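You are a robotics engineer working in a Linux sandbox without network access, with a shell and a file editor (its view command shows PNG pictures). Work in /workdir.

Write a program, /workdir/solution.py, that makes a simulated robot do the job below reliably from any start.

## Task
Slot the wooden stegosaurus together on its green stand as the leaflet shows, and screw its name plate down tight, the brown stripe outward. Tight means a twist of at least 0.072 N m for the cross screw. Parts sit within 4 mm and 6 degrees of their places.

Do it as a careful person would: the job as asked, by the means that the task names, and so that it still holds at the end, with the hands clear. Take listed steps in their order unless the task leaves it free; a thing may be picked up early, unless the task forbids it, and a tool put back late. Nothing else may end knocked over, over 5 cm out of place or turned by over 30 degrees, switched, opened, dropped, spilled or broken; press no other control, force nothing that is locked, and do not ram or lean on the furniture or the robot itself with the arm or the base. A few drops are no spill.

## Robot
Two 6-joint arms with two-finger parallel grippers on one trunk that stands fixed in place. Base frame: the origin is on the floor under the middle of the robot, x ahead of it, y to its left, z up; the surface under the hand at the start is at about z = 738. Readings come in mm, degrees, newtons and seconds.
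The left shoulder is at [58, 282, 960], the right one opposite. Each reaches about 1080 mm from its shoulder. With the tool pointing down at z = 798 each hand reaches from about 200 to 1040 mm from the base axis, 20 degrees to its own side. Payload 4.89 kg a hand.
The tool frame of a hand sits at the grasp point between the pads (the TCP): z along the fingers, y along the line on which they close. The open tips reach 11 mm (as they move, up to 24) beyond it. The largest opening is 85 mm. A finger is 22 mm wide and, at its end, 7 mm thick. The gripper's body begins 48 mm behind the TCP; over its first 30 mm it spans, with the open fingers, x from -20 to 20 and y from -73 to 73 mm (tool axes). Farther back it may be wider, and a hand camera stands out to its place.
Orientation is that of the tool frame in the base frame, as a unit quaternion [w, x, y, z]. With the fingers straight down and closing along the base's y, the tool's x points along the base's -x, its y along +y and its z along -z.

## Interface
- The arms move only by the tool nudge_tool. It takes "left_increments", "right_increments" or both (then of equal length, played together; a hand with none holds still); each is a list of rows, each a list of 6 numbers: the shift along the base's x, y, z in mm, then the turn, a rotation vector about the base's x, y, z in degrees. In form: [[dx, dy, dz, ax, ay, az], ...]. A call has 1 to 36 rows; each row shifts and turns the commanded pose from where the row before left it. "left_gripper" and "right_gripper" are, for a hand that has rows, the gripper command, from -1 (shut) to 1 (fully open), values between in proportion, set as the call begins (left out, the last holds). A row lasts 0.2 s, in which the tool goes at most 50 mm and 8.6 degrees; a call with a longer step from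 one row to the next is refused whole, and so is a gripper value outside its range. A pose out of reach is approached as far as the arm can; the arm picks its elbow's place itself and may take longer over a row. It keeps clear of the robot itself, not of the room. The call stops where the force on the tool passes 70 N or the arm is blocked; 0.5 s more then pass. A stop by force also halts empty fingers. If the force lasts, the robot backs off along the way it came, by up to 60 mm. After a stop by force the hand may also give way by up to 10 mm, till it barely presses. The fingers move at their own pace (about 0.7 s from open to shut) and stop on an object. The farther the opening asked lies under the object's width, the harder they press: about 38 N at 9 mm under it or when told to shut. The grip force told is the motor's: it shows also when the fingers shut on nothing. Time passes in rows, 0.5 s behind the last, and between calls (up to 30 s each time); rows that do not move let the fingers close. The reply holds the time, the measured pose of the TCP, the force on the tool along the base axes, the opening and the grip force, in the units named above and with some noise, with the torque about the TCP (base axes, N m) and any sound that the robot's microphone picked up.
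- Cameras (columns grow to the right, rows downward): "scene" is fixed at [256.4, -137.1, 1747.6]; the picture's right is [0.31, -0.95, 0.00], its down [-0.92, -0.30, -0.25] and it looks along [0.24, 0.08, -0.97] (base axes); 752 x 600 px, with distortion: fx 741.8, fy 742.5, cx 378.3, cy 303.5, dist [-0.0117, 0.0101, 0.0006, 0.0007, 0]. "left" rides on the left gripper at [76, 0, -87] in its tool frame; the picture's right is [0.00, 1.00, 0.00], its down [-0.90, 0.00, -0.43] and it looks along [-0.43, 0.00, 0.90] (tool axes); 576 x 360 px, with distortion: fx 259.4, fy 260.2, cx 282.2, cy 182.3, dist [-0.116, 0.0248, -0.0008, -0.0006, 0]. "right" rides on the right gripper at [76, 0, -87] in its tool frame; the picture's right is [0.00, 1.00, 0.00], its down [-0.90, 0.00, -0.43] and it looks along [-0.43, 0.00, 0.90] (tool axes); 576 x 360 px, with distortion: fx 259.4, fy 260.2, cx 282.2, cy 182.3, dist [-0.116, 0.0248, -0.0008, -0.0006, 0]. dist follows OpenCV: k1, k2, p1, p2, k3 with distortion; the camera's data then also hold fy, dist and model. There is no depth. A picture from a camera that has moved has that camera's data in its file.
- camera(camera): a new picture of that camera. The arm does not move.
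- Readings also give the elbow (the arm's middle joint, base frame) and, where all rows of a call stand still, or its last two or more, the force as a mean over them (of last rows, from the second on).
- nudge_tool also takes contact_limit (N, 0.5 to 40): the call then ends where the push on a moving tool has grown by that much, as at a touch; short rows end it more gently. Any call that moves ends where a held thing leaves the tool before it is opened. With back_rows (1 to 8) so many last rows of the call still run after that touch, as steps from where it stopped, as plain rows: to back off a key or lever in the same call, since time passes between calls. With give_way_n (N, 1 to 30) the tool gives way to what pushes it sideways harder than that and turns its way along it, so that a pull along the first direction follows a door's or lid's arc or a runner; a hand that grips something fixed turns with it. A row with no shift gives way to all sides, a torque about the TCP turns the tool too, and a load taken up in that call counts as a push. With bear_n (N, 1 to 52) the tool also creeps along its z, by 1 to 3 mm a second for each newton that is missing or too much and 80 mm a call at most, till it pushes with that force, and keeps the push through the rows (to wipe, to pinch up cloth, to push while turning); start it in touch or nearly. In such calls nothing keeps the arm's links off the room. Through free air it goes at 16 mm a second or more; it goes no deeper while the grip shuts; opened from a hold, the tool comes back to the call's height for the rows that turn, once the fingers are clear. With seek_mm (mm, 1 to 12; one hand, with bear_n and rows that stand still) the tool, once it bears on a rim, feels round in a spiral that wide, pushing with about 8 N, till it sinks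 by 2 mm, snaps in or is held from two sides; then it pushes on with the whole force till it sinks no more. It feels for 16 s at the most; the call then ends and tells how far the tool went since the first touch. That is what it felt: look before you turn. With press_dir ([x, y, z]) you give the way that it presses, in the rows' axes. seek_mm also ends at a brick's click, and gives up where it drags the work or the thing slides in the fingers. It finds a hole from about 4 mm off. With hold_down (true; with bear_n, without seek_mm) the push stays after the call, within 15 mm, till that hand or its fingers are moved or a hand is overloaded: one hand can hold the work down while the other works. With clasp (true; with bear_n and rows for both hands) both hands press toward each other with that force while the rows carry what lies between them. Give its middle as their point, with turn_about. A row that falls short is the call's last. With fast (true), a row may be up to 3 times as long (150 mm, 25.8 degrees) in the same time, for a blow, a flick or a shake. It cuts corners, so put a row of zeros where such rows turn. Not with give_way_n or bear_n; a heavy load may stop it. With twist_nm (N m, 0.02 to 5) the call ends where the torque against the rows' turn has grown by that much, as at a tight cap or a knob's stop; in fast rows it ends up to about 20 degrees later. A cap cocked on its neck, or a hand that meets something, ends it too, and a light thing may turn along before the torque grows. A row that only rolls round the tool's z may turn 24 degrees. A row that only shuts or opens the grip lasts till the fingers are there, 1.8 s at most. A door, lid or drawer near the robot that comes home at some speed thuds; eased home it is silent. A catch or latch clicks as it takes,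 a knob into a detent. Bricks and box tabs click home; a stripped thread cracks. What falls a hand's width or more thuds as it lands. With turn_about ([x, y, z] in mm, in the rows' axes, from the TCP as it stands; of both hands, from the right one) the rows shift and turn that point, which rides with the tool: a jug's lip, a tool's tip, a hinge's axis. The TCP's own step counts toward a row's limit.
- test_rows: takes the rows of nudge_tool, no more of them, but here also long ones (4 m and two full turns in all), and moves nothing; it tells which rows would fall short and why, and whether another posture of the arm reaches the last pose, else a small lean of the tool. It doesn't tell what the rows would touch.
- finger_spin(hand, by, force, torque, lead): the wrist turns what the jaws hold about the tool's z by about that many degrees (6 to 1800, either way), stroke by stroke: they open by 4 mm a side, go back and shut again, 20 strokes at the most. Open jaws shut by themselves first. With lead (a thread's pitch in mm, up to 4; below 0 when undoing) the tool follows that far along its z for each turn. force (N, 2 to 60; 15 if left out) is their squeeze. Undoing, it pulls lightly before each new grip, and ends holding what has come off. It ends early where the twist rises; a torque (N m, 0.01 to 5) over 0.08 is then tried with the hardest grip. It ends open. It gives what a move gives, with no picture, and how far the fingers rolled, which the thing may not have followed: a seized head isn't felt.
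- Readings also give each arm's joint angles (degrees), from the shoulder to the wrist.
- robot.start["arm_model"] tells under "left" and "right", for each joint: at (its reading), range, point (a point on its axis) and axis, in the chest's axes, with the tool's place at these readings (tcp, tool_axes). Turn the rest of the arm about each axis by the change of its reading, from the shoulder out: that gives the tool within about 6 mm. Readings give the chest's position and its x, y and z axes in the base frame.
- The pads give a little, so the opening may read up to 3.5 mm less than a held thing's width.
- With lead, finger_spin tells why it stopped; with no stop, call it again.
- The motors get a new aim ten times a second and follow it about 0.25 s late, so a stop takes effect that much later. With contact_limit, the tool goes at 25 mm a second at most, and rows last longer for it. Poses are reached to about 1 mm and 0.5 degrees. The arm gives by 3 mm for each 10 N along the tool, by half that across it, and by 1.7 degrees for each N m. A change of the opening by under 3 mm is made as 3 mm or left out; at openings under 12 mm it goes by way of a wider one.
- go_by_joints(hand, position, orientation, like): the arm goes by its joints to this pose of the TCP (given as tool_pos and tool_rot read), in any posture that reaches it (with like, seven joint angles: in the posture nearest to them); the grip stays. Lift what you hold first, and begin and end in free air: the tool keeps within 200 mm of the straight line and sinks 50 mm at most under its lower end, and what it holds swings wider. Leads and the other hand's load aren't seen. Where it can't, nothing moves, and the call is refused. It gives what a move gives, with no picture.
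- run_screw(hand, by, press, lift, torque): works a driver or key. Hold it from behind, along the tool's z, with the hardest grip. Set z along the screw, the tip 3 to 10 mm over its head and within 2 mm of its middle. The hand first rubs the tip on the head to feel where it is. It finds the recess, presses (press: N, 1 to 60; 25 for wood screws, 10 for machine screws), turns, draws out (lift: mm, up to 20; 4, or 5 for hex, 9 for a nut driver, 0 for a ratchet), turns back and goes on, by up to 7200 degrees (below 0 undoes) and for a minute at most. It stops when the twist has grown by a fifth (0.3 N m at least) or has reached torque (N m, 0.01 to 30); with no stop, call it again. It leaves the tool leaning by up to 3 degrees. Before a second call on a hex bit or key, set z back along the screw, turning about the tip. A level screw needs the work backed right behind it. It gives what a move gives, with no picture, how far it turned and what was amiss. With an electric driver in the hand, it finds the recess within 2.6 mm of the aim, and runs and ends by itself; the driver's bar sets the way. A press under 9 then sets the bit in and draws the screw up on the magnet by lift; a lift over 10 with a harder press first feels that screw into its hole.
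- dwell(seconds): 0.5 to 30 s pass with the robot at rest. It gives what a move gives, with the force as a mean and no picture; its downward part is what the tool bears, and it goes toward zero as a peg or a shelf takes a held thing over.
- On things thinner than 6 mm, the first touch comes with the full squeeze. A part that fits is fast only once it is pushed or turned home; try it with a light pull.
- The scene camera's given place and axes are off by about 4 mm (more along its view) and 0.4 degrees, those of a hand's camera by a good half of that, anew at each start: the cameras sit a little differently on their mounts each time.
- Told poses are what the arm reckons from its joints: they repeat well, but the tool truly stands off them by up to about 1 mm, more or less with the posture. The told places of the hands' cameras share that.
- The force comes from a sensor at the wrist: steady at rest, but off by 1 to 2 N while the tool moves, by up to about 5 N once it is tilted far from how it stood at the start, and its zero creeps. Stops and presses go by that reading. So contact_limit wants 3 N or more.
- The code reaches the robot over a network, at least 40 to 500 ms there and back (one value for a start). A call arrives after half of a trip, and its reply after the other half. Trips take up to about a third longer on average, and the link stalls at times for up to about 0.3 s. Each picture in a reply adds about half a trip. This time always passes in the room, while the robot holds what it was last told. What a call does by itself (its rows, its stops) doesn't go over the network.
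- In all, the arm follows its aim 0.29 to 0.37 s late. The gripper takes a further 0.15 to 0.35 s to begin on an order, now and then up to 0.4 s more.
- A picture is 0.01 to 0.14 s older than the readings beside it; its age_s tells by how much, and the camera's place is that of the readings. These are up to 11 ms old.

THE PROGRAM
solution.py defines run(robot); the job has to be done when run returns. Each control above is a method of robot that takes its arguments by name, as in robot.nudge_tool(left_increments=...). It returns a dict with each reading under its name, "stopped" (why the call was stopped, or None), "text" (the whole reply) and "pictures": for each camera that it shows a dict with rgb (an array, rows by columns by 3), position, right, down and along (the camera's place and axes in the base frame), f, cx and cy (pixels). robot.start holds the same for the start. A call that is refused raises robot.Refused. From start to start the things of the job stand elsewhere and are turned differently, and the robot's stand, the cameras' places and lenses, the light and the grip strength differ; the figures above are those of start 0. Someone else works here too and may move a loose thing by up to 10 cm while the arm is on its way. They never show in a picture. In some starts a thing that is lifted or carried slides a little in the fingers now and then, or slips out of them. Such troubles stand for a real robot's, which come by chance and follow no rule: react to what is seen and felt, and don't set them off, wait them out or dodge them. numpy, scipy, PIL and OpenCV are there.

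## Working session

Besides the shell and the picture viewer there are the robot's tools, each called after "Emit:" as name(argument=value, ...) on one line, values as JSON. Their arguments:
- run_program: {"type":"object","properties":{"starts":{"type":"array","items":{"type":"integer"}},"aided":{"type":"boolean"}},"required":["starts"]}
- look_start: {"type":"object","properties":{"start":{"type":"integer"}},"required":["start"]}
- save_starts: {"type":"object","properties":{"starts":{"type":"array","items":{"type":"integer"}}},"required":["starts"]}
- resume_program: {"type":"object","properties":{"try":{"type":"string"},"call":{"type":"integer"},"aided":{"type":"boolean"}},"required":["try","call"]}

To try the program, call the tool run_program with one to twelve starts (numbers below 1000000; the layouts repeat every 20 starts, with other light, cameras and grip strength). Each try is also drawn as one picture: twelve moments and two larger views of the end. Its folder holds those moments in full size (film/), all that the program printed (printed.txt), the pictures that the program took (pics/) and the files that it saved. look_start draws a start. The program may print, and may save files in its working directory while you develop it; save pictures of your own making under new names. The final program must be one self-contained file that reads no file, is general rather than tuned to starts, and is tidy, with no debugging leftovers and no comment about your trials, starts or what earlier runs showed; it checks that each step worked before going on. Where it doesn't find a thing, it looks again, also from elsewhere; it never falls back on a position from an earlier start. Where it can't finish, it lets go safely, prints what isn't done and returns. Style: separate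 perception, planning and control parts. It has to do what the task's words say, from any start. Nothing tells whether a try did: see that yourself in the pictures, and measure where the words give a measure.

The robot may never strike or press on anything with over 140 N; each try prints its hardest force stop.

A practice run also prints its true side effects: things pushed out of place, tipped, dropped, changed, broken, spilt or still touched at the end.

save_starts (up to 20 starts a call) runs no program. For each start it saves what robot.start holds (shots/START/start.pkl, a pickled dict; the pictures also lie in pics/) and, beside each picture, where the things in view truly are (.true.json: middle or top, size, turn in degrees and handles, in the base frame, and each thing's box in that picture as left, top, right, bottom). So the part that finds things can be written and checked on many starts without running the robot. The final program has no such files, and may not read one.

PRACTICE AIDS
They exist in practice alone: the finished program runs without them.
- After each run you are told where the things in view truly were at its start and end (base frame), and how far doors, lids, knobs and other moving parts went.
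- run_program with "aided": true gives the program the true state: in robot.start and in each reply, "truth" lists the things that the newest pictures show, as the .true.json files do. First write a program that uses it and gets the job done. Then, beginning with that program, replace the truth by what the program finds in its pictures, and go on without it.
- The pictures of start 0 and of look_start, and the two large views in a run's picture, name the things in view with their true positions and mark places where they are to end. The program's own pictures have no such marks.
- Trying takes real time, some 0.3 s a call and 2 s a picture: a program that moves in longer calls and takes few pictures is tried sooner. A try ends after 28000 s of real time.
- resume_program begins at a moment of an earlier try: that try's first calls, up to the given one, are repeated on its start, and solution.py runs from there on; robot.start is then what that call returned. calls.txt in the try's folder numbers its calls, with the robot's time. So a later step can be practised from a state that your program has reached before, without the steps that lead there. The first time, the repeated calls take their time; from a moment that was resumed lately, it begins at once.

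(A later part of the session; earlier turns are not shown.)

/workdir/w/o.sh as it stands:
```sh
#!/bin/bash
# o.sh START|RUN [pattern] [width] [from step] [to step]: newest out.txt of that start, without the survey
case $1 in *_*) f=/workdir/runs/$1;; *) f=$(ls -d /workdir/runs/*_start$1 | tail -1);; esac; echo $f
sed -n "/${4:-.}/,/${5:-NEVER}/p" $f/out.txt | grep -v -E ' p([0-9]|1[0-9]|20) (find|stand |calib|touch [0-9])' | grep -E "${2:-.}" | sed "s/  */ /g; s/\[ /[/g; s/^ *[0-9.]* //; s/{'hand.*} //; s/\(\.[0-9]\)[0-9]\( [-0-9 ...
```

```bash
cd /workdir/w; ./o.sh 77 . 170 "STEP fit tail" "STEP fit head" | grep -v -E "rub -?[23567] "; ./o.sh 79 . 190 "STEP fit tail" "STEP fit head" | awk '/sighted/{s=$0; next} {if(s && !($0 ~ /rub -?[23567] /)) print s; s=""; print}' | grep -v -E "rub -?[23567] "
```

```text
/workdir/runs/045_start77
c482 p126 STEP fit tail spikes
c482 p126 plan tail spikes right [0.0 0.0 47.4 | 180.0 0.0 90.0] 0.00
c485 p127 hover tail spikes 0.79 [441.4 -397.7 734.1 | -0.0 0.0 -17.0] [0.7 0.8 -0.0 | -0.0 0.0 -0.2]
c485 p127 TRUTH ike piece [441 -398 759] y-17 t0 rel[179. -34. 12.]
c488 p127 grasp tail spikes 5.1 5.00 [-0.1 1. -0.1]
c494 p129 sighted [-0.3 -0.5 1.0 | -0.5 0.0 0.0] [0.4 0.5 0.5 0.5 0.4 0.5] [-0.7 0.3 -0.0 | -0.0 -0.2 0.1]
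c497 p131 sighted [-0.0 0.3 -0.2 | 0.2 -0.0 -0.0] [0.4 0.4 0.5 0.5 0.4 0.5] [-0.7 0.3 -0.1 | -0.0 -0.1 0.1]
c504 p132 bear orange rib left [-5.9 -0.1 109.4 | -168.5 -0.4 90.5] [-0.2 -0.5 -11.3 ] [-2.4 -0.4 19. ]
c505 p133 swayed [-0.2 0.0 0.0 | 0.0 0.0 0.0] [-0.0 0.0 0.0 | -0.0 0.0 0.0]
c507 p133 lined 1 [0.2 -0.1 26.5 | -0.0 0.2 -0.3] [0.1 -0.2 -0.2]
c508 p133 tap [0.4 -0.9 16.6 | -0.0 0.3 -0.3] [1.2 -0.4 0.4]
c509 p134 sighted [0.1 0.9 -1.0 | 0.8 0.0 -0.0] [0.5 0.5 0.4] [0.8 0.5 0.1 | 0.4 0.1 -0.0]
c510 p134 rub 1 [2.1 -0.7 15.6 | 1.1 0.4 -0.2] [1. 1.6 7. ]
c513 p134 rub 4 [-1.1 -0.9 15.6 | 1.1 -0.1 -0.2] [0.4 5.3 7. ]
c519 p134 rub 4 [-2.9 -1.2 15.6 | 1.1 0.2 -0.2] [0.3 1.4 7. ]
c522 p134 rub 1 [0.5 -0.9 15.7 | 1.0 0.5 -0.2] [0.6 -2.2 7. ]
c523 p134 rub 0 [1.3 -1.0 15.5 | 1.0 0.5 -0.2] [0.8 -3.6 7.4]
c524 p134 rub -1 [2.6 -0.8 15.3 | 1.1 0.5 -0.2] [0.1 -4.3 7.1]
c527 p134 rub -4 [5.1 -0.8 15.6 | 0.9 0.9 -0.1] [0.4 -8.9 6.9]
c529 p134 rub -4 [6.3 -0.9 15.5 | 1.0 0.8 -0.3] [-0.4 -7.3 7. ]
c532 p134 rub -1 [5.1 -0.2 15.4 | 1.0 0.2 -0.2] [0.8 1.1 6.9]
c533 p134 rub 0 [3.7 -0.6 15.2 | 1.0 0.1 -0.2] [0.3 2.3 7. ]
c534 p134 eased [3.7 -0.7 15.2 | 1.0 0.3 -0.2] [0.1 -0.4 7.4]
c535 p135 sighted [0.0 -0.1 0.0 | -0.0 -0.0 0.0] [0.6 0.5 0.4] [-0.2 0.5 0.2 | 0.5 0.2 -0.1]
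c537 p135 sidled 1.5 [6, -6] [2.6 -0.9 16.9 | 0.8 0.1 0.0] [1.2 -0.5 -0.3]
c539 p136 sighted [0.0 -0.7 -1.6 | -0.7 0.0 -0.0] [0.6 0.5 0.4] [0.0 0.4 0.2 | 0.3 0.1 -0.1]
c539 p136 pushed [2.4 -1.7 13.9 | -0.0 0.2 -0.0] [1.4 -0.1 0.3]
c540 p136 sidled -1.5 [6, -6] [2.3 -1.8 14.3 | 0.0 0.5 -0.0] [1.2 -0.1 -1.2]
c542 p137 sighted [-0.0 0.6 1.6 | 0.6 -0.0 0.0] [0.5 0.5 0.4] [0.0 0.5 0.2 | 0.4 0.1 -0.1]
c542 p137 pushed [2.4 -0.8 15.6 | 0.9 0.4 0.0] [1.2 0. 0.3]
c545 p137 sidled 3.0 [6, -6] [2.3 2.8 16.5 | 1.1 0.4 0.1] [0.8 -1.2 -0.5]
c547 p138 sighted [0.0 -0.0 0.0 | -0.0 0.0 -0.0] [0.5 0.5 0.4] [0.2 0.6 0.1 | 0.6 0.2 -0.1]
c547 p138 pushed [2.6 2.9 16.3 | 1.2 0.5 0.1] [1.3 0. 0.6]
c551 p138 sidled -3.0 [6, -6] [3.1 -2.6 16.9 | 1.1 0.4 0.1] [0.1 -0.1 -1. ]
c553 p139 sighted [-0.2 1.0 0.0 | 1.1 0.0 0.0] [0.5 0.4 0.4 ] [0.9 1.0 0.5 | 0.9 -0.1 0.1]
c553 p139 pushed [3.0 0.4 12.1 | 2.7 0.2 -0.3] [-0.4 -0.2 -1.1]
c561 p142 sighted [0.4 -0.6 -3.6 | 0.6 -0.0 -0.0] [0.2 0.5 0.5 0.6 0.4 0.6] [-1.6 0.6 -0.0 | 0.1 -0.0 0.4]
c568 p143 bear orange rib left [-5.9 -0.1 109.4 | -168.5 -0.6 90.2] [0.2 -1.0 -10.9] [-1.2 0.9 17.1]
c569 p144 swayed [-0.5 0.1 0.0 | -0.0 0.0 0.0] [0.5 -0.2 0.0 | -0.0 0.0 0.0]
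c574 p144 lined 4 [0.5 0.0 27.4 | -0.2 -0.1 0.2] [-0.3 -0.7 0. ]
c575 p144 tap [0.8 0.3 3.9 | -0.2 -0.1 0.2] [0. -0.5 4.2]
c576 p144 started [0.7 0.8 4.8 | -0.1 -0.0 0.2] [0.2 -0.4 -3.2]
c583 p144 bear tail spikes right [0.0 0.1 43.2 | 179.9 -0.3 90.0] [0.7 0.3 -16.0] [-0.7 0. 13.5]
c587 p145 seated tail spikes 0.73 [0.6 0.1 -0.0 | -0.3 0.5 1.4] backbone 0.49 [0.7 -0.2 2.4 | -0.0 -0.2 0.2]
c587 p145 TRUTH ike piece [499 -351 825] y87 t0 rel[129. 20. 78.]; backbone [506 -235 819] y-94 t0 rel[13. 19. 72.]
c587 p145 STEP fit head
/workdir/runs/045_start79
c659 p240 STEP fit tail spikes
c659 p240 plan tail spikes right [0.0 0.0 47.4 | 180.0 0.0 90.0] 0.00
c663 p241 hover tail spikes 0.83 [835.9 -239.6 741.7 | 0.0 -0.0 7.8] [0.1 -0.0 -0.0 | 0.0 -0.0 -0.0]
c663 p241 TRUTH ike piece [835 -239 766] y8 t0 rel[233. -6. 12.]
c666 p241 grasp tail spikes 5.3 5.00 [-1.2 -0.8 0.3]
c676 p245 sighted [0.4 0.3 0.2 | 0.4 -0.1 -0.0] [0.3 0.5 0.5 0.6 0.5 0.6] [1.3 -0.4 1.3 | -0.6 0.1 0.0]
c683 p246 bear orange rib left [9.7 0.0 110.2 | 179.6 11.8 -179.6] [0.9 -0.8 -11.4] [-0.7 1.1 17.8]
c684 p247 swayed [0.0 -0.0 0.0 | 0.0 0.0 0.0] [0.2 0.3 0.0 | 0.0 0.0 0.0]
c686 p247 lined 1 [0.4 0.4 27.7 | 0.1 -0.0 0.3] [1. -0.4 -0.3]
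c687 p247 tap [0.0 0.3 4.4 | 0.1 -0.0 0.3] [1.2 -0.4 2.9]
c688 p247 started [-0.0 0.7 6.0 | 0.1 -0.0 0.3] [1.5 -1. -2.2]
c695 p247 bear tail spikes right [0.0 -0.2 43.2 | 179.9 0.6 90.0] [0.8 0.3 -17.6] [-1.4 -1.7 13.4]
c702 p250 seated tail spikes 0.65 [-0.0 0.0 0.2 | -0.3 1.3 0.9] backbone 0.58 [-0.1 -0.3 0.1 | -0.8 -0.0 -0.0]
c702 p250 TRUTH ike piece [828 -132 832] y109 t2 rel[130. 20. 78.]; backbone [791 -22 826] y-72 t1 rel[13. 19. 72.]
c702 p250 STEP fit head
```

```bash
cd /workdir/w; ls; wc -l src/*.py
```

```text
a.png
a.txt
all.txt
b.png
b.txt
base.py
build.sh
c14.pkl
c6.pkl
dev.py
e1.py
e2.py
ed.py
exp_base.py
lib.py
m14.pkl
mk.sh
o.sh
o1.txt
o2.txt
opt.py
r0.txt
r1.txt
r41_0.pkl
r41_1.pkl
sc0.png
sc1.png
sc2.png
sc3.png
sc4.png
screws.pkl
src
src_032
src_035
src_038
src_040
src_044
src_045
t1.py
t10.py
t11.py
t12.py
t13.py
t14.py
t15.py
t16.py
t17.py
t18.py
t19.py
t2.py
t20.py
t21.py
t22.py
t23.py
t24.py
t3.py
t30.py
t31.py
t32.py
t33.py
t34.py
t35.py
t36.py
t37.py
t38.py
t39.py
t4.py
t40.py
t41.py
t42.py
t43.py
t44.py
t45.py
t46.py
t47.py
t5.out
t5.py
t6.py
t7.py
t8.py
t8a.txt
t8b.txt
t9.py
tr.py
u.py
v.py
x1.py
x2.py
x3.py
x_arm.py
x_build.py
x_ins.py
x_probe.py
x_screws.py
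x_survey.py
z.py
    16 src/00_head.py
    95 src/10_geom.py
   376 src/20_shapes.py
   274 src/30_vision.py
   470 src/35_search.py
    65 src/45_chain.py
   218 src/46_room.py
   340 src/47_plan.py
   231 src/50_control.py
   186 src/55_lookout.py
   159 src/60_job.py
   462 src/65_fitting.py
   129 src/70_run.py
  3021 total
```

```bash
cd /workdir/w; cat src/65_fitting.py
```

```text
class Fitting:
    """Brings what an arm holds to one of its seat's goals, while the other hand's camera looks on from the side."""

    TAPS = [0.8 * np.sqrt(i) * heading(137.5 * i) for i in range(9)]
    PROOF, FINGER_ROOM = LIKELY, 13.0

    def __init__(self, rig, arm, seat, goal):
        self.rig, self.world, self.arm, self.seat, self.part = rig, rig.world, arm, seat, arm.load
        self.base, self.helper = self.world.bodies[seat.base], self.world.other(arm)
        self.place = inverse(self.base.pose) @ goal
        self.mates = [self.world.bodies[name] for name in seat.mates]
        self.attempt, self.free_force, self.post = 0, np.zeros(3), None

    def goal(self, height=0.0):
        return self.base.pose @ self.place @ shift(z=height)

    def tool(self, height, offset=np.eye(4)):
        return self.goal(height) @ offset @ inverse(self.arm.hold)

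    def miss(self, point=(0, 0, 0)):
        """How far a point of the part is from where it belongs, in the part's axes."""
        return apply(inverse(self.goal()) @ self.part.pose, point) - point

    @property
    def levers(self):
        """Whether a push may lever the backbone off the legs."""
        return self.part.name in OVERHANGING and not self.helper.pinning

    def state(self, what): note("  ", what, inverse(self.goal()) @ self.part.pose, self.arm.force - self.free_force) #DEV
    def do(self):
        self.approach()
        for self.attempt in range(3):
            self.hover(self.seat.depth + 5)
            if self.enter() and self.press():
                self.release()
                return
            self.draw_out(self.seat.depth + 5)
            self.let_up()
        raise Trouble(f"the {self.part.name} didn't go in")

    def approach(self):
        _TAG[0] = "put " + self.part.name #DEV
        self.rig.travel(self.arm, self.tool(self.seat.rise))
        self.arm.bound = self.tool(0)
        self.sight(self.watch())

    def watch(self):
        """Posts the other hand where it sees the part and its joint; gives its picture, if any, in a list."""
        cloud = self.part.shape.cloud
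        joint = cloud[np.abs(cloud[:, 2] - self.seat.joint) < 14]
        points = apply(self.goal(self.seat.depth + 6), np.vstack([p[::max(1, len(p) // 25)] for p in (cloud, joint)]))
        closing, distance = bearing(self.arm.pose[:3, 1]), max(160.0, 0.85 * norm(np.ptp(points, axis=0)))
        stations = [(closing + side + swing, elevation, distance * scale)
                    for swings, scale in (((0, 20, -20), 1), ((0, 20, -20), 1.35), ((40, -40, 60, -60), 1.2))
                    for elevation in (28, 42) for swing in swings for side in (0, 180)]
        self.helper.set_fingers(FULL_OPENING)
        watching = self.rig.look(self.helper, points, stations, subject=self.part)
        self.post = self.helper.pose if watching else None
        return watching

    def pictures(self, watching=None):
        posted = self.post is not None and is_near(self.helper.pose, self.post, 5, 2)
        return [self.rig.picture(self.arm)], watching or ([self.rig.picture(self.helper)] if posted else [])

    def sight(self, watching=None):
        own, watching = self.pictures(watching)
        sight_in(self.arm, own, watching, self.base.root, self.mates, self.world)
        if evidence(self.base.root, own + watching, self.world.besides()) < LIKELY:
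            raise Missing(self.base.root)

    def hover(self, height):
        self.arm.feel(self.tool(height), 2.0)
        self.sight()
        self.free_force = self.arm.weigh()

    def hold_down(self):
        return self.rig.steady(self.helper, self.part)

    def brace(self):
        """Gets ready for a pull on the part."""
        self.hold_down()

    def let_up(self):
        if self.helper.pinning:
            self.helper.unpin()
            self.watch()

    def draw_out(self, height):
        """Lifts the part. Where a tight fit takes the stand along, the other hand has to hold that down."""
        engaged = self.arm.pose
        free = raised(engaged, max(0.0, height - self.miss()[2]))
        self.arm.follow([free], 2.0)
        if self.base.root.name == "stand" and not self.helper.pinning and self.arm.weigh()[2] < self.free_force[2] - 0.9:
            note("hangs", self.free_force, self.arm.force) #DEV
            self.arm.feel(engaged, 2.0, 6.0)
            self.brace()
            self.arm.follow([free], 2.0)
            self.let_up()
            self.sight()

    def is_in(self):
        if self.levers:
            self.sight()
        return self.miss()[2] < self.seat.bite - 2.2

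    def enter(self):
        """Taps on the seat, at the aim and then round it, and tells whether the part has sunk in."""
        for aside in self.TAPS:
            if self.miss()[2] < self.seat.depth + 2:
                self.draw_out(self.seat.depth + 3)
            self.tap(aside, 5.0)
            if self.is_in():
                return True
        return False

    def line_up(self, height, aside=(0, 0)):
        """Lowers the part to that height, over again till it gets there in line: going on down, the arm then stays so."""
        goal = raised(self.goal(self.seat.bite) @ shift(*aside), height - self.seat.bite)
        for _ in range(5):
            self.arm.aim, tool = self.arm.pose, goal @ inverse(self.arm.hold)
            touched = self.arm.follow([raised(tool, 2.5), tool], 1.3, contact_limit=5.0)
            if touched or norm((apply(self.part.pose, self.seat.joint * UP) - apply(goal, self.seat.joint * UP))[:2]) < 0.35:
                break
        self.state("lined %d" % _) #DEV

    def tap(self, aside, force):
        lowest, force = (self.seat.bite - 4.5, 5.0) if self.levers else (self.seat.bite - 8, force)
        self.line_up(self.seat.depth + 3, aside)
        self.arm.feel(raised(self.arm.aim, lowest - self.miss()[2]), 0.9, force)
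        self.state("tap") #DEV

    def press(self):
        """Pushes the part home, rocking it if it binds, and tells whether it went."""
        force = 5.0 if self.levers else 9.0
        for rock in (0, 1.2, -1.2):
            pose = self.part.pose @ about((0, 0, self.seat.joint), turn(rock, rock))
            self.arm.feel(raised(pose, -self.miss()[2] - Arm.GIVE * force) @ inverse(self.arm.hold), 0.8, force)
            self.state("pressed") #DEV
            if self.miss()[2] < 2:
                break
        return self.miss()[2] < self.seat.bite - 4

    def release(self):
        self.arm.let_go(self.FINGER_ROOM)
        self.part.base = self.base
        self.arm.lift()
        self.finish()
        self.let_up()
        self.check()

    def finish(self):
        """What is left to do once the fingers are off the part."""

    def check(self):
        own, watching = self.pictures()
        fit_root(self.base.root, own, watching, self.world)
        for part in self.mates + [self.part]:
            fit_play(part, own + watching, self.world)
        note("seated", *[x for b in [self.part] + self.mates for x in (b.name, evidence(b, own + watching, self.world.besides()), inverse(SEATS[b.name].nearest(self.world, b)) @ b.pose)]); note_truth(self.part.name, *[b.name for b in self.mates]) #DEV
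        if evidence(self.part, own + watching, self.world.besides()) < self.PROOF:
            raise Missing(self.part)


class JointFitting(Fitting):
    """Joins wood to wood. A joint grips more firmly than the work weighs, so the other hand holds that where it has to."""

    def do(self):
        """After a mishap, a part that is caught in its joint is left there."""
        try:
            super().do()
        except Trouble:
            if self.arm.load and self.is_caught():
                self.leave()
            raise

    def leave(self):
        self.part.lost = True
        self.arm.let_go()

    def is_caught(self):
        return self.miss()[2] < self.seat.depth - 5 and norm(self.miss()[:2]) < 15

    def hover(self, height):
        super().hover(height)
        if self.levers:
            before = self.rig.picture(self.arm)
            if self.hold_down():
                follow_sway(self.base, before, self.rig.picture(self.arm), self.world)

    def brace(self):
        if not self.hold_down():
            self.leave()
            raise Trouble(f"the {self.part.name} is stuck")

    def draw_out(self, height):
        if self.is_caught():
            self.brace()
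        super().draw_out(height)


class NotchFitting(JointFitting):
    """Crossed notches. Where only one of them takes the other board, the part sticks half way and can slide along that."""

    def is_in(self):
        return super().is_in() and self.seat.height(self.world, self.part) < self.seat.bite - 2.2

    def work_in(self):
        """Gets a part that sticks half way into its joint, and tells whether it went."""
        if not self.is_in():
            self.sight()
            across = self.miss((self.seat.joint - NOTCH_DEPTH) * UP)[1]
            sidles = [functools.partial(self.sidle, step * np.sign(across)) for step in (0, -1.5, 1.5, -3, 3)]
            first = 2 * (abs(across) > 0.8)
            for remedy in sidles[:first] + [self.rub] + sidles[max(1, first):]:
                remedy()
                if self.is_in():
                    break
        return self.is_in()

    def sidle(self, across):
        """Walks the part to that place across the back by rocking it, which overcomes the joint's grip, and pushes on it."""
        pivot, room = (self.seat.joint - NOTCH_DEPTH / 2) * UP, Room(self.world, self.arm)
        stroke = (across - self.miss(pivot)[1]) * self.goal()[:3, 1]

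        def rocked(share, angle):
            return shift(*share * stroke + UP) @ self.part.pose @ about(pivot, turn(x=angle)) @ inverse(self.arm.hold)

        ends = [next((side * angle for angle in (6, 4, 2) if room.clearance(rocked(0, side * angle), loaded=False) > 2), 0) for side in (1, -1)]
        shares = np.linspace(0, 1, 4 + int(6 * norm(stroke)))
        self.arm.follow([rocked(share, ends[i % 2]) for i, share in enumerate(shares)] + [rocked(1, 0)], 4.0)
        self.state("sidled %s %s" % (across, ends)) #DEV
        self.arm.feel(raised(self.arm.aim, -8), 0.8, 5.0 if self.levers else 9.0)
        self.sight()
        self.state("pushed") #DEV

    def rub(self):
        """Bears on the part and slides it along the back, to either side, till it sinks or is held."""
        pinned = self.helper.pinning
        self.hold_down()
        way = self.goal()[:3, 0] * (-1 if self.miss(self.seat.joint * UP)[0] > 0 else 1)
        force, gone = max(1.0, self.free_force[2] + (4.0 if self.levers else 7.0)), 0
        for side, end in ((1, 8), (-1, -8), (1, 0)):
            while side * gone < side * end and (self.arm.force - self.free_force) @ way * side > -9 and not self.is_in():
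                self.arm.bear(force, 1.4 * side * way)
                gone += side
                self.state("rub %d" % gone) #DEV
        self.arm.bear(force, 0.7 * Arm.GIVE * ((self.arm.force - self.free_force) @ way) * way)
        self.state("eased") #DEV
        if not pinned:
            self.let_up()
        self.sight()


class RibFitting(NotchFitting):
    """The notches in the back are flared on their uphill side."""

    def enter(self):
        before, behind = np.interp(self.place[0, 3] + np.array([-0.6, 0.6]), list(BACK_LINE), list(BACK_LINE.values()))
        self.tap((self.place[0, 0] * (behind - before), 0), 8.0)
        return self.work_in()


class TailFitting(RibFitting):
    """The tail's middle ends flush with the back, so the fingers only start it in its joint; it is pushed home afterward."""

    FINGER_ROOM = 8.0

    def press(self):
        self.arm.follow([raised(self.arm.pose, max(0.0, TAIL_START - self.miss()[2]))])
        self.state("started") #DEV
        return True

    def finish(self):
        self.rig.bear_on(self.arm, self.part, 5.0 if self.levers else 14.0)
        self.arm.unpin()


class LegFitting(JointFitting):
    """The feet have no lead-in: leaning, they find the slot with one edge, which is then pushed to its wall and righted."""

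    TAPS = [0.42 * np.sqrt(i) * heading(137.5 * i) for i in range(12)]

    def leaning(self, side, angle, across=0.0, along=0.0, height=0.0):
        lean = about((side * BOARD / 2, 0, 0), turn(y=side * angle))
        return self.tool(self.seat.depth + height, shift(side * across, along) @ lean)

    def choose_lean(self):
        for angle, alone in itertools.product((25, 18, 12), (False, True)):
            room = Room(self.world, self.arm, alone=alone)
            for side in (1, -1):
                if all(room.clearance(self.leaning(side, angle, height=z), loaded=False) > Room.MARGIN for z in (-3, 8)):
                    if alone:
                        self.rig.park(self.helper)
                    return side, angle
        return None

    def enter(self):
        choice = self.choose_lean()
        if not choice:
            return super().enter()
        side, angle = choice
        self.arm.move(self.leaning(side, angle, -1.7, 0, 7))
        for along in (0, 0.7, -0.7, 0, 1.4, -1.4):
            self.arm.feel(self.leaning(side, angle, -1.7, along, 2), 2.0)
            self.arm.feel(self.leaning(side, angle, -1.7, along, -4), 0.6, 3.0)
            _, along, height = self.miss((side * BOARD / 2, 0, 0)) - self.seat.depth * UP
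            note("   tap", angle, along, height) #DEV
            if height > 2.5:
                return False
            if height < -0.036 * angle:
                break
        way = [(1, -0.7), (1, 0.3)] + [(1 - share, 1.3 + 1.2 * share) for share in np.linspace(0, 1, 11)]
        self.arm.follow([self.leaning(side, share * angle, across, along, height - 0.3) for share, across in way])
        self.arm.feel(raised(self.arm.aim, -7), 0.8, 9.0)
        self.state("rolled") #DEV
        return self.miss()[2] < self.seat.depth - 3


class BackboneFitting(NotchFitting):
    """The legs rock in their slots, so the backbone is drawn along their tops, beside their notches, till they are in its own."""

    def offset(self, height, along, across=3.0, pitch=-0.8):
        return self.tool(self.seat.depth + height, shift(along, across) @ about((0, 0, self.seat.joint), turn(y=pitch)))

    def draw_out(self, height):
        """A pull would take the legs out of the stand."""
        if self.is_caught():
            raise Trouble("the backbone is stuck")
        super().draw_out(height)

    def enter(self):
        if any(SEATS[legs.name].height(self.world, legs) > 2.5 for legs in self.mates):
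            raise Trouble("the legs have come up in their slots")
        start = -4.5 - self.attempt
        self.arm.feel(self.offset(5, start), 2.0)
        self.arm.feel(self.offset(-4, start), 0.6, 3.0)
        self.state("touch") #DEV
        touch = self.miss()[2] - self.seat.depth
        way = [self.offset(touch - 0.8, start), self.offset(-0.7, -1), self.offset(-1, 3), self.offset(-2, 6)]
        self.arm.follow(way + [self.offset(-6, 4, 2.5, 0)], 0.7, contact_limit=14.0)
        self.state("swept") #DEV
        if self.miss()[2] > self.seat.depth - 2:
            return False
        self.sight()
        self.arm.follow([self.offset(-11.5, 0, -0.8, 0), self.offset(-19, 0, -0.4, 0)], 0.7, contact_limit=10.0)
        self.sight()
        self.state("bridge") #DEV
        return self.work_in()


class PlateFitting(Fitting):
    """The plate is only laid down, with its holes over those of the stand."""

    PROOF = 0.5

    def watch(self):
        return []

    def enter(self):
        self.line_up(3)
        self.arm.feel(raised(self.arm.aim, -7), 0.6, 3.0)
        self.state("laid") #DEV
        return self.miss()[2] < 4

    def press(self):
        return True

    def finish(self):
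        self.part.pose = self.goal()


class ScrewFitting(Fitting):
    """The screw drops as far as its thread, which the fingers then start."""

    TAPS = [0.85 * np.sqrt(i) * heading(137.5 * i) for i in range(14)]

    def watch(self):
        return []

    def sight(self, watching=None):
        """The shiny screw shows poorly, so the first taps go by how it was gripped."""
        super().sight()
        if not self.attempt:
            self.arm.hold = self.arm.gripped

    def enter(self):
        on_plate = apply(inverse(self.place), self.place[:3, 3] * (0.8, 1, 1))
        self.arm.feel(self.tool(self.seat.depth + 6, shift(*on_plate)), 2.0)
        self.arm.feel(self.tool(0, shift(*on_plate)), 0.6, 3.0)
        self.state("gauge") #DEV
        self.arm.hold = self.arm.hold @ shift(z=self.seat.depth - self.miss()[2])
        self.arm.gripped, self.part.pose = self.arm.hold, self.arm.pose @ self.arm.hold
        return self.sink_below(self.seat.depth, np.zeros(3)) and self.sink_below(self.seat.depth - PLATE_HEIGHT, self.miss())

    def sink_below(self, level, middle):
        """Taps round a middle till the tip has passed a level: that of the plate's top, or that of the stand's."""
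        for aside in self.TAPS:
            if self.miss()[2] > level - 1.5:
                offset = shift(*(middle + aside)[:2])
                self.arm.follow([raised(self.arm.aim, 1.2), self.tool(level + 1.5, offset)], 3.0)
                self.arm.feel(self.tool(-3, offset), 0.5, 3.0)
                self.state("tap") #DEV
        return self.miss()[2] <= level - 1.5

    def press(self):
        head = apply(self.part.pose, (SCREW_LENGTH - 3.5) * UP)
        upright = frame(head + finger_reach(SCREW_HEAD) * UP, -UP, self.arm.pose[:3, 1])
        self.arm.let_go()
        if self.arm.chain.solve(upright) is not None and not self.arm.feel(upright, 2.0):
            self.arm.call("finger_spin", hand=self.arm.side, by=900, force=15, lead=THREAD_PITCH, torque=0.03)
        return True


class Tightening(Fitting):
    """Works the screwdriver that an arm holds till a screw is tight."""

    TORQUE, RECESS_DEPTH = 0.14, 4.0

    @staticmethod
    def seat_on(screw):
        return Seat("stand", raised(SEATS[screw.name].pose, SCREW_LENGTH - THREAD_DEPTH), 0, 25, (), turns=ANY_WAY)

    @staticmethod
    def has_slid(arm):
        """Whether the screwdriver's tip is too far from where the work needs it."""
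        miss = arm.hold[:3, 3] - inverse(grips_of("screwdriver")[0].tool)[:3, 3]
        return norm(miss[:2]) > 6 or abs(miss[2]) > 12

    def slacken(self, free_torque):
        """Yields to the twist that is left, which would make the bit bind in the recess."""
        for _ in range(3):
            twist = self.arm.torque[2] - free_torque
            if abs(twist) > 0.05:
                self.arm.follow([self.part.pose @ turn(z=1.5 * np.sign(twist)) @ inverse(self.arm.hold)])
                note("   slack", twist, self.arm.torque[2] - free_torque) #DEV

    def do(self):
        self.approach()
        for _ in range(8):
            self.hover(THREAD_DEPTH + 3)
            if self.has_slid(self.arm):
                raise Trouble("the screwdriver has slid in the fingers")
            self.rig.park(self.helper)
            self.arm.feel(self.tool(THREAD_DEPTH + 3), 2.0)
            free_torque = self.arm.torque[2]
            reply = self.arm.call("run_screw", hand=self.arm.side, by=2400, press=10, lift=4, torque=self.TORQUE)
            self.state("driven") #DEV
            tight = "twist" in (reply["stopped"] or "") and self.miss()[2] < 2 - self.RECESS_DEPTH
            self.slacken(free_torque)
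            self.draw_out(THREAD_DEPTH + 5)
            note_truth("cross", "plate") #DEV
            if tight:
                self.arm.bound = None
                return
        raise Trouble("a screw didn't get tight")


FITTINGS = {"name plate": PlateFitting, "screw 1": ScrewFitting, "screw 2": ScrewFitting, "screwdriver": Fitting,
            "short legs": LegFitting, "tall legs": LegFitting, "backbone": BackboneFitting, "tail spikes": TailFitting,
            "head": JointFitting}
```

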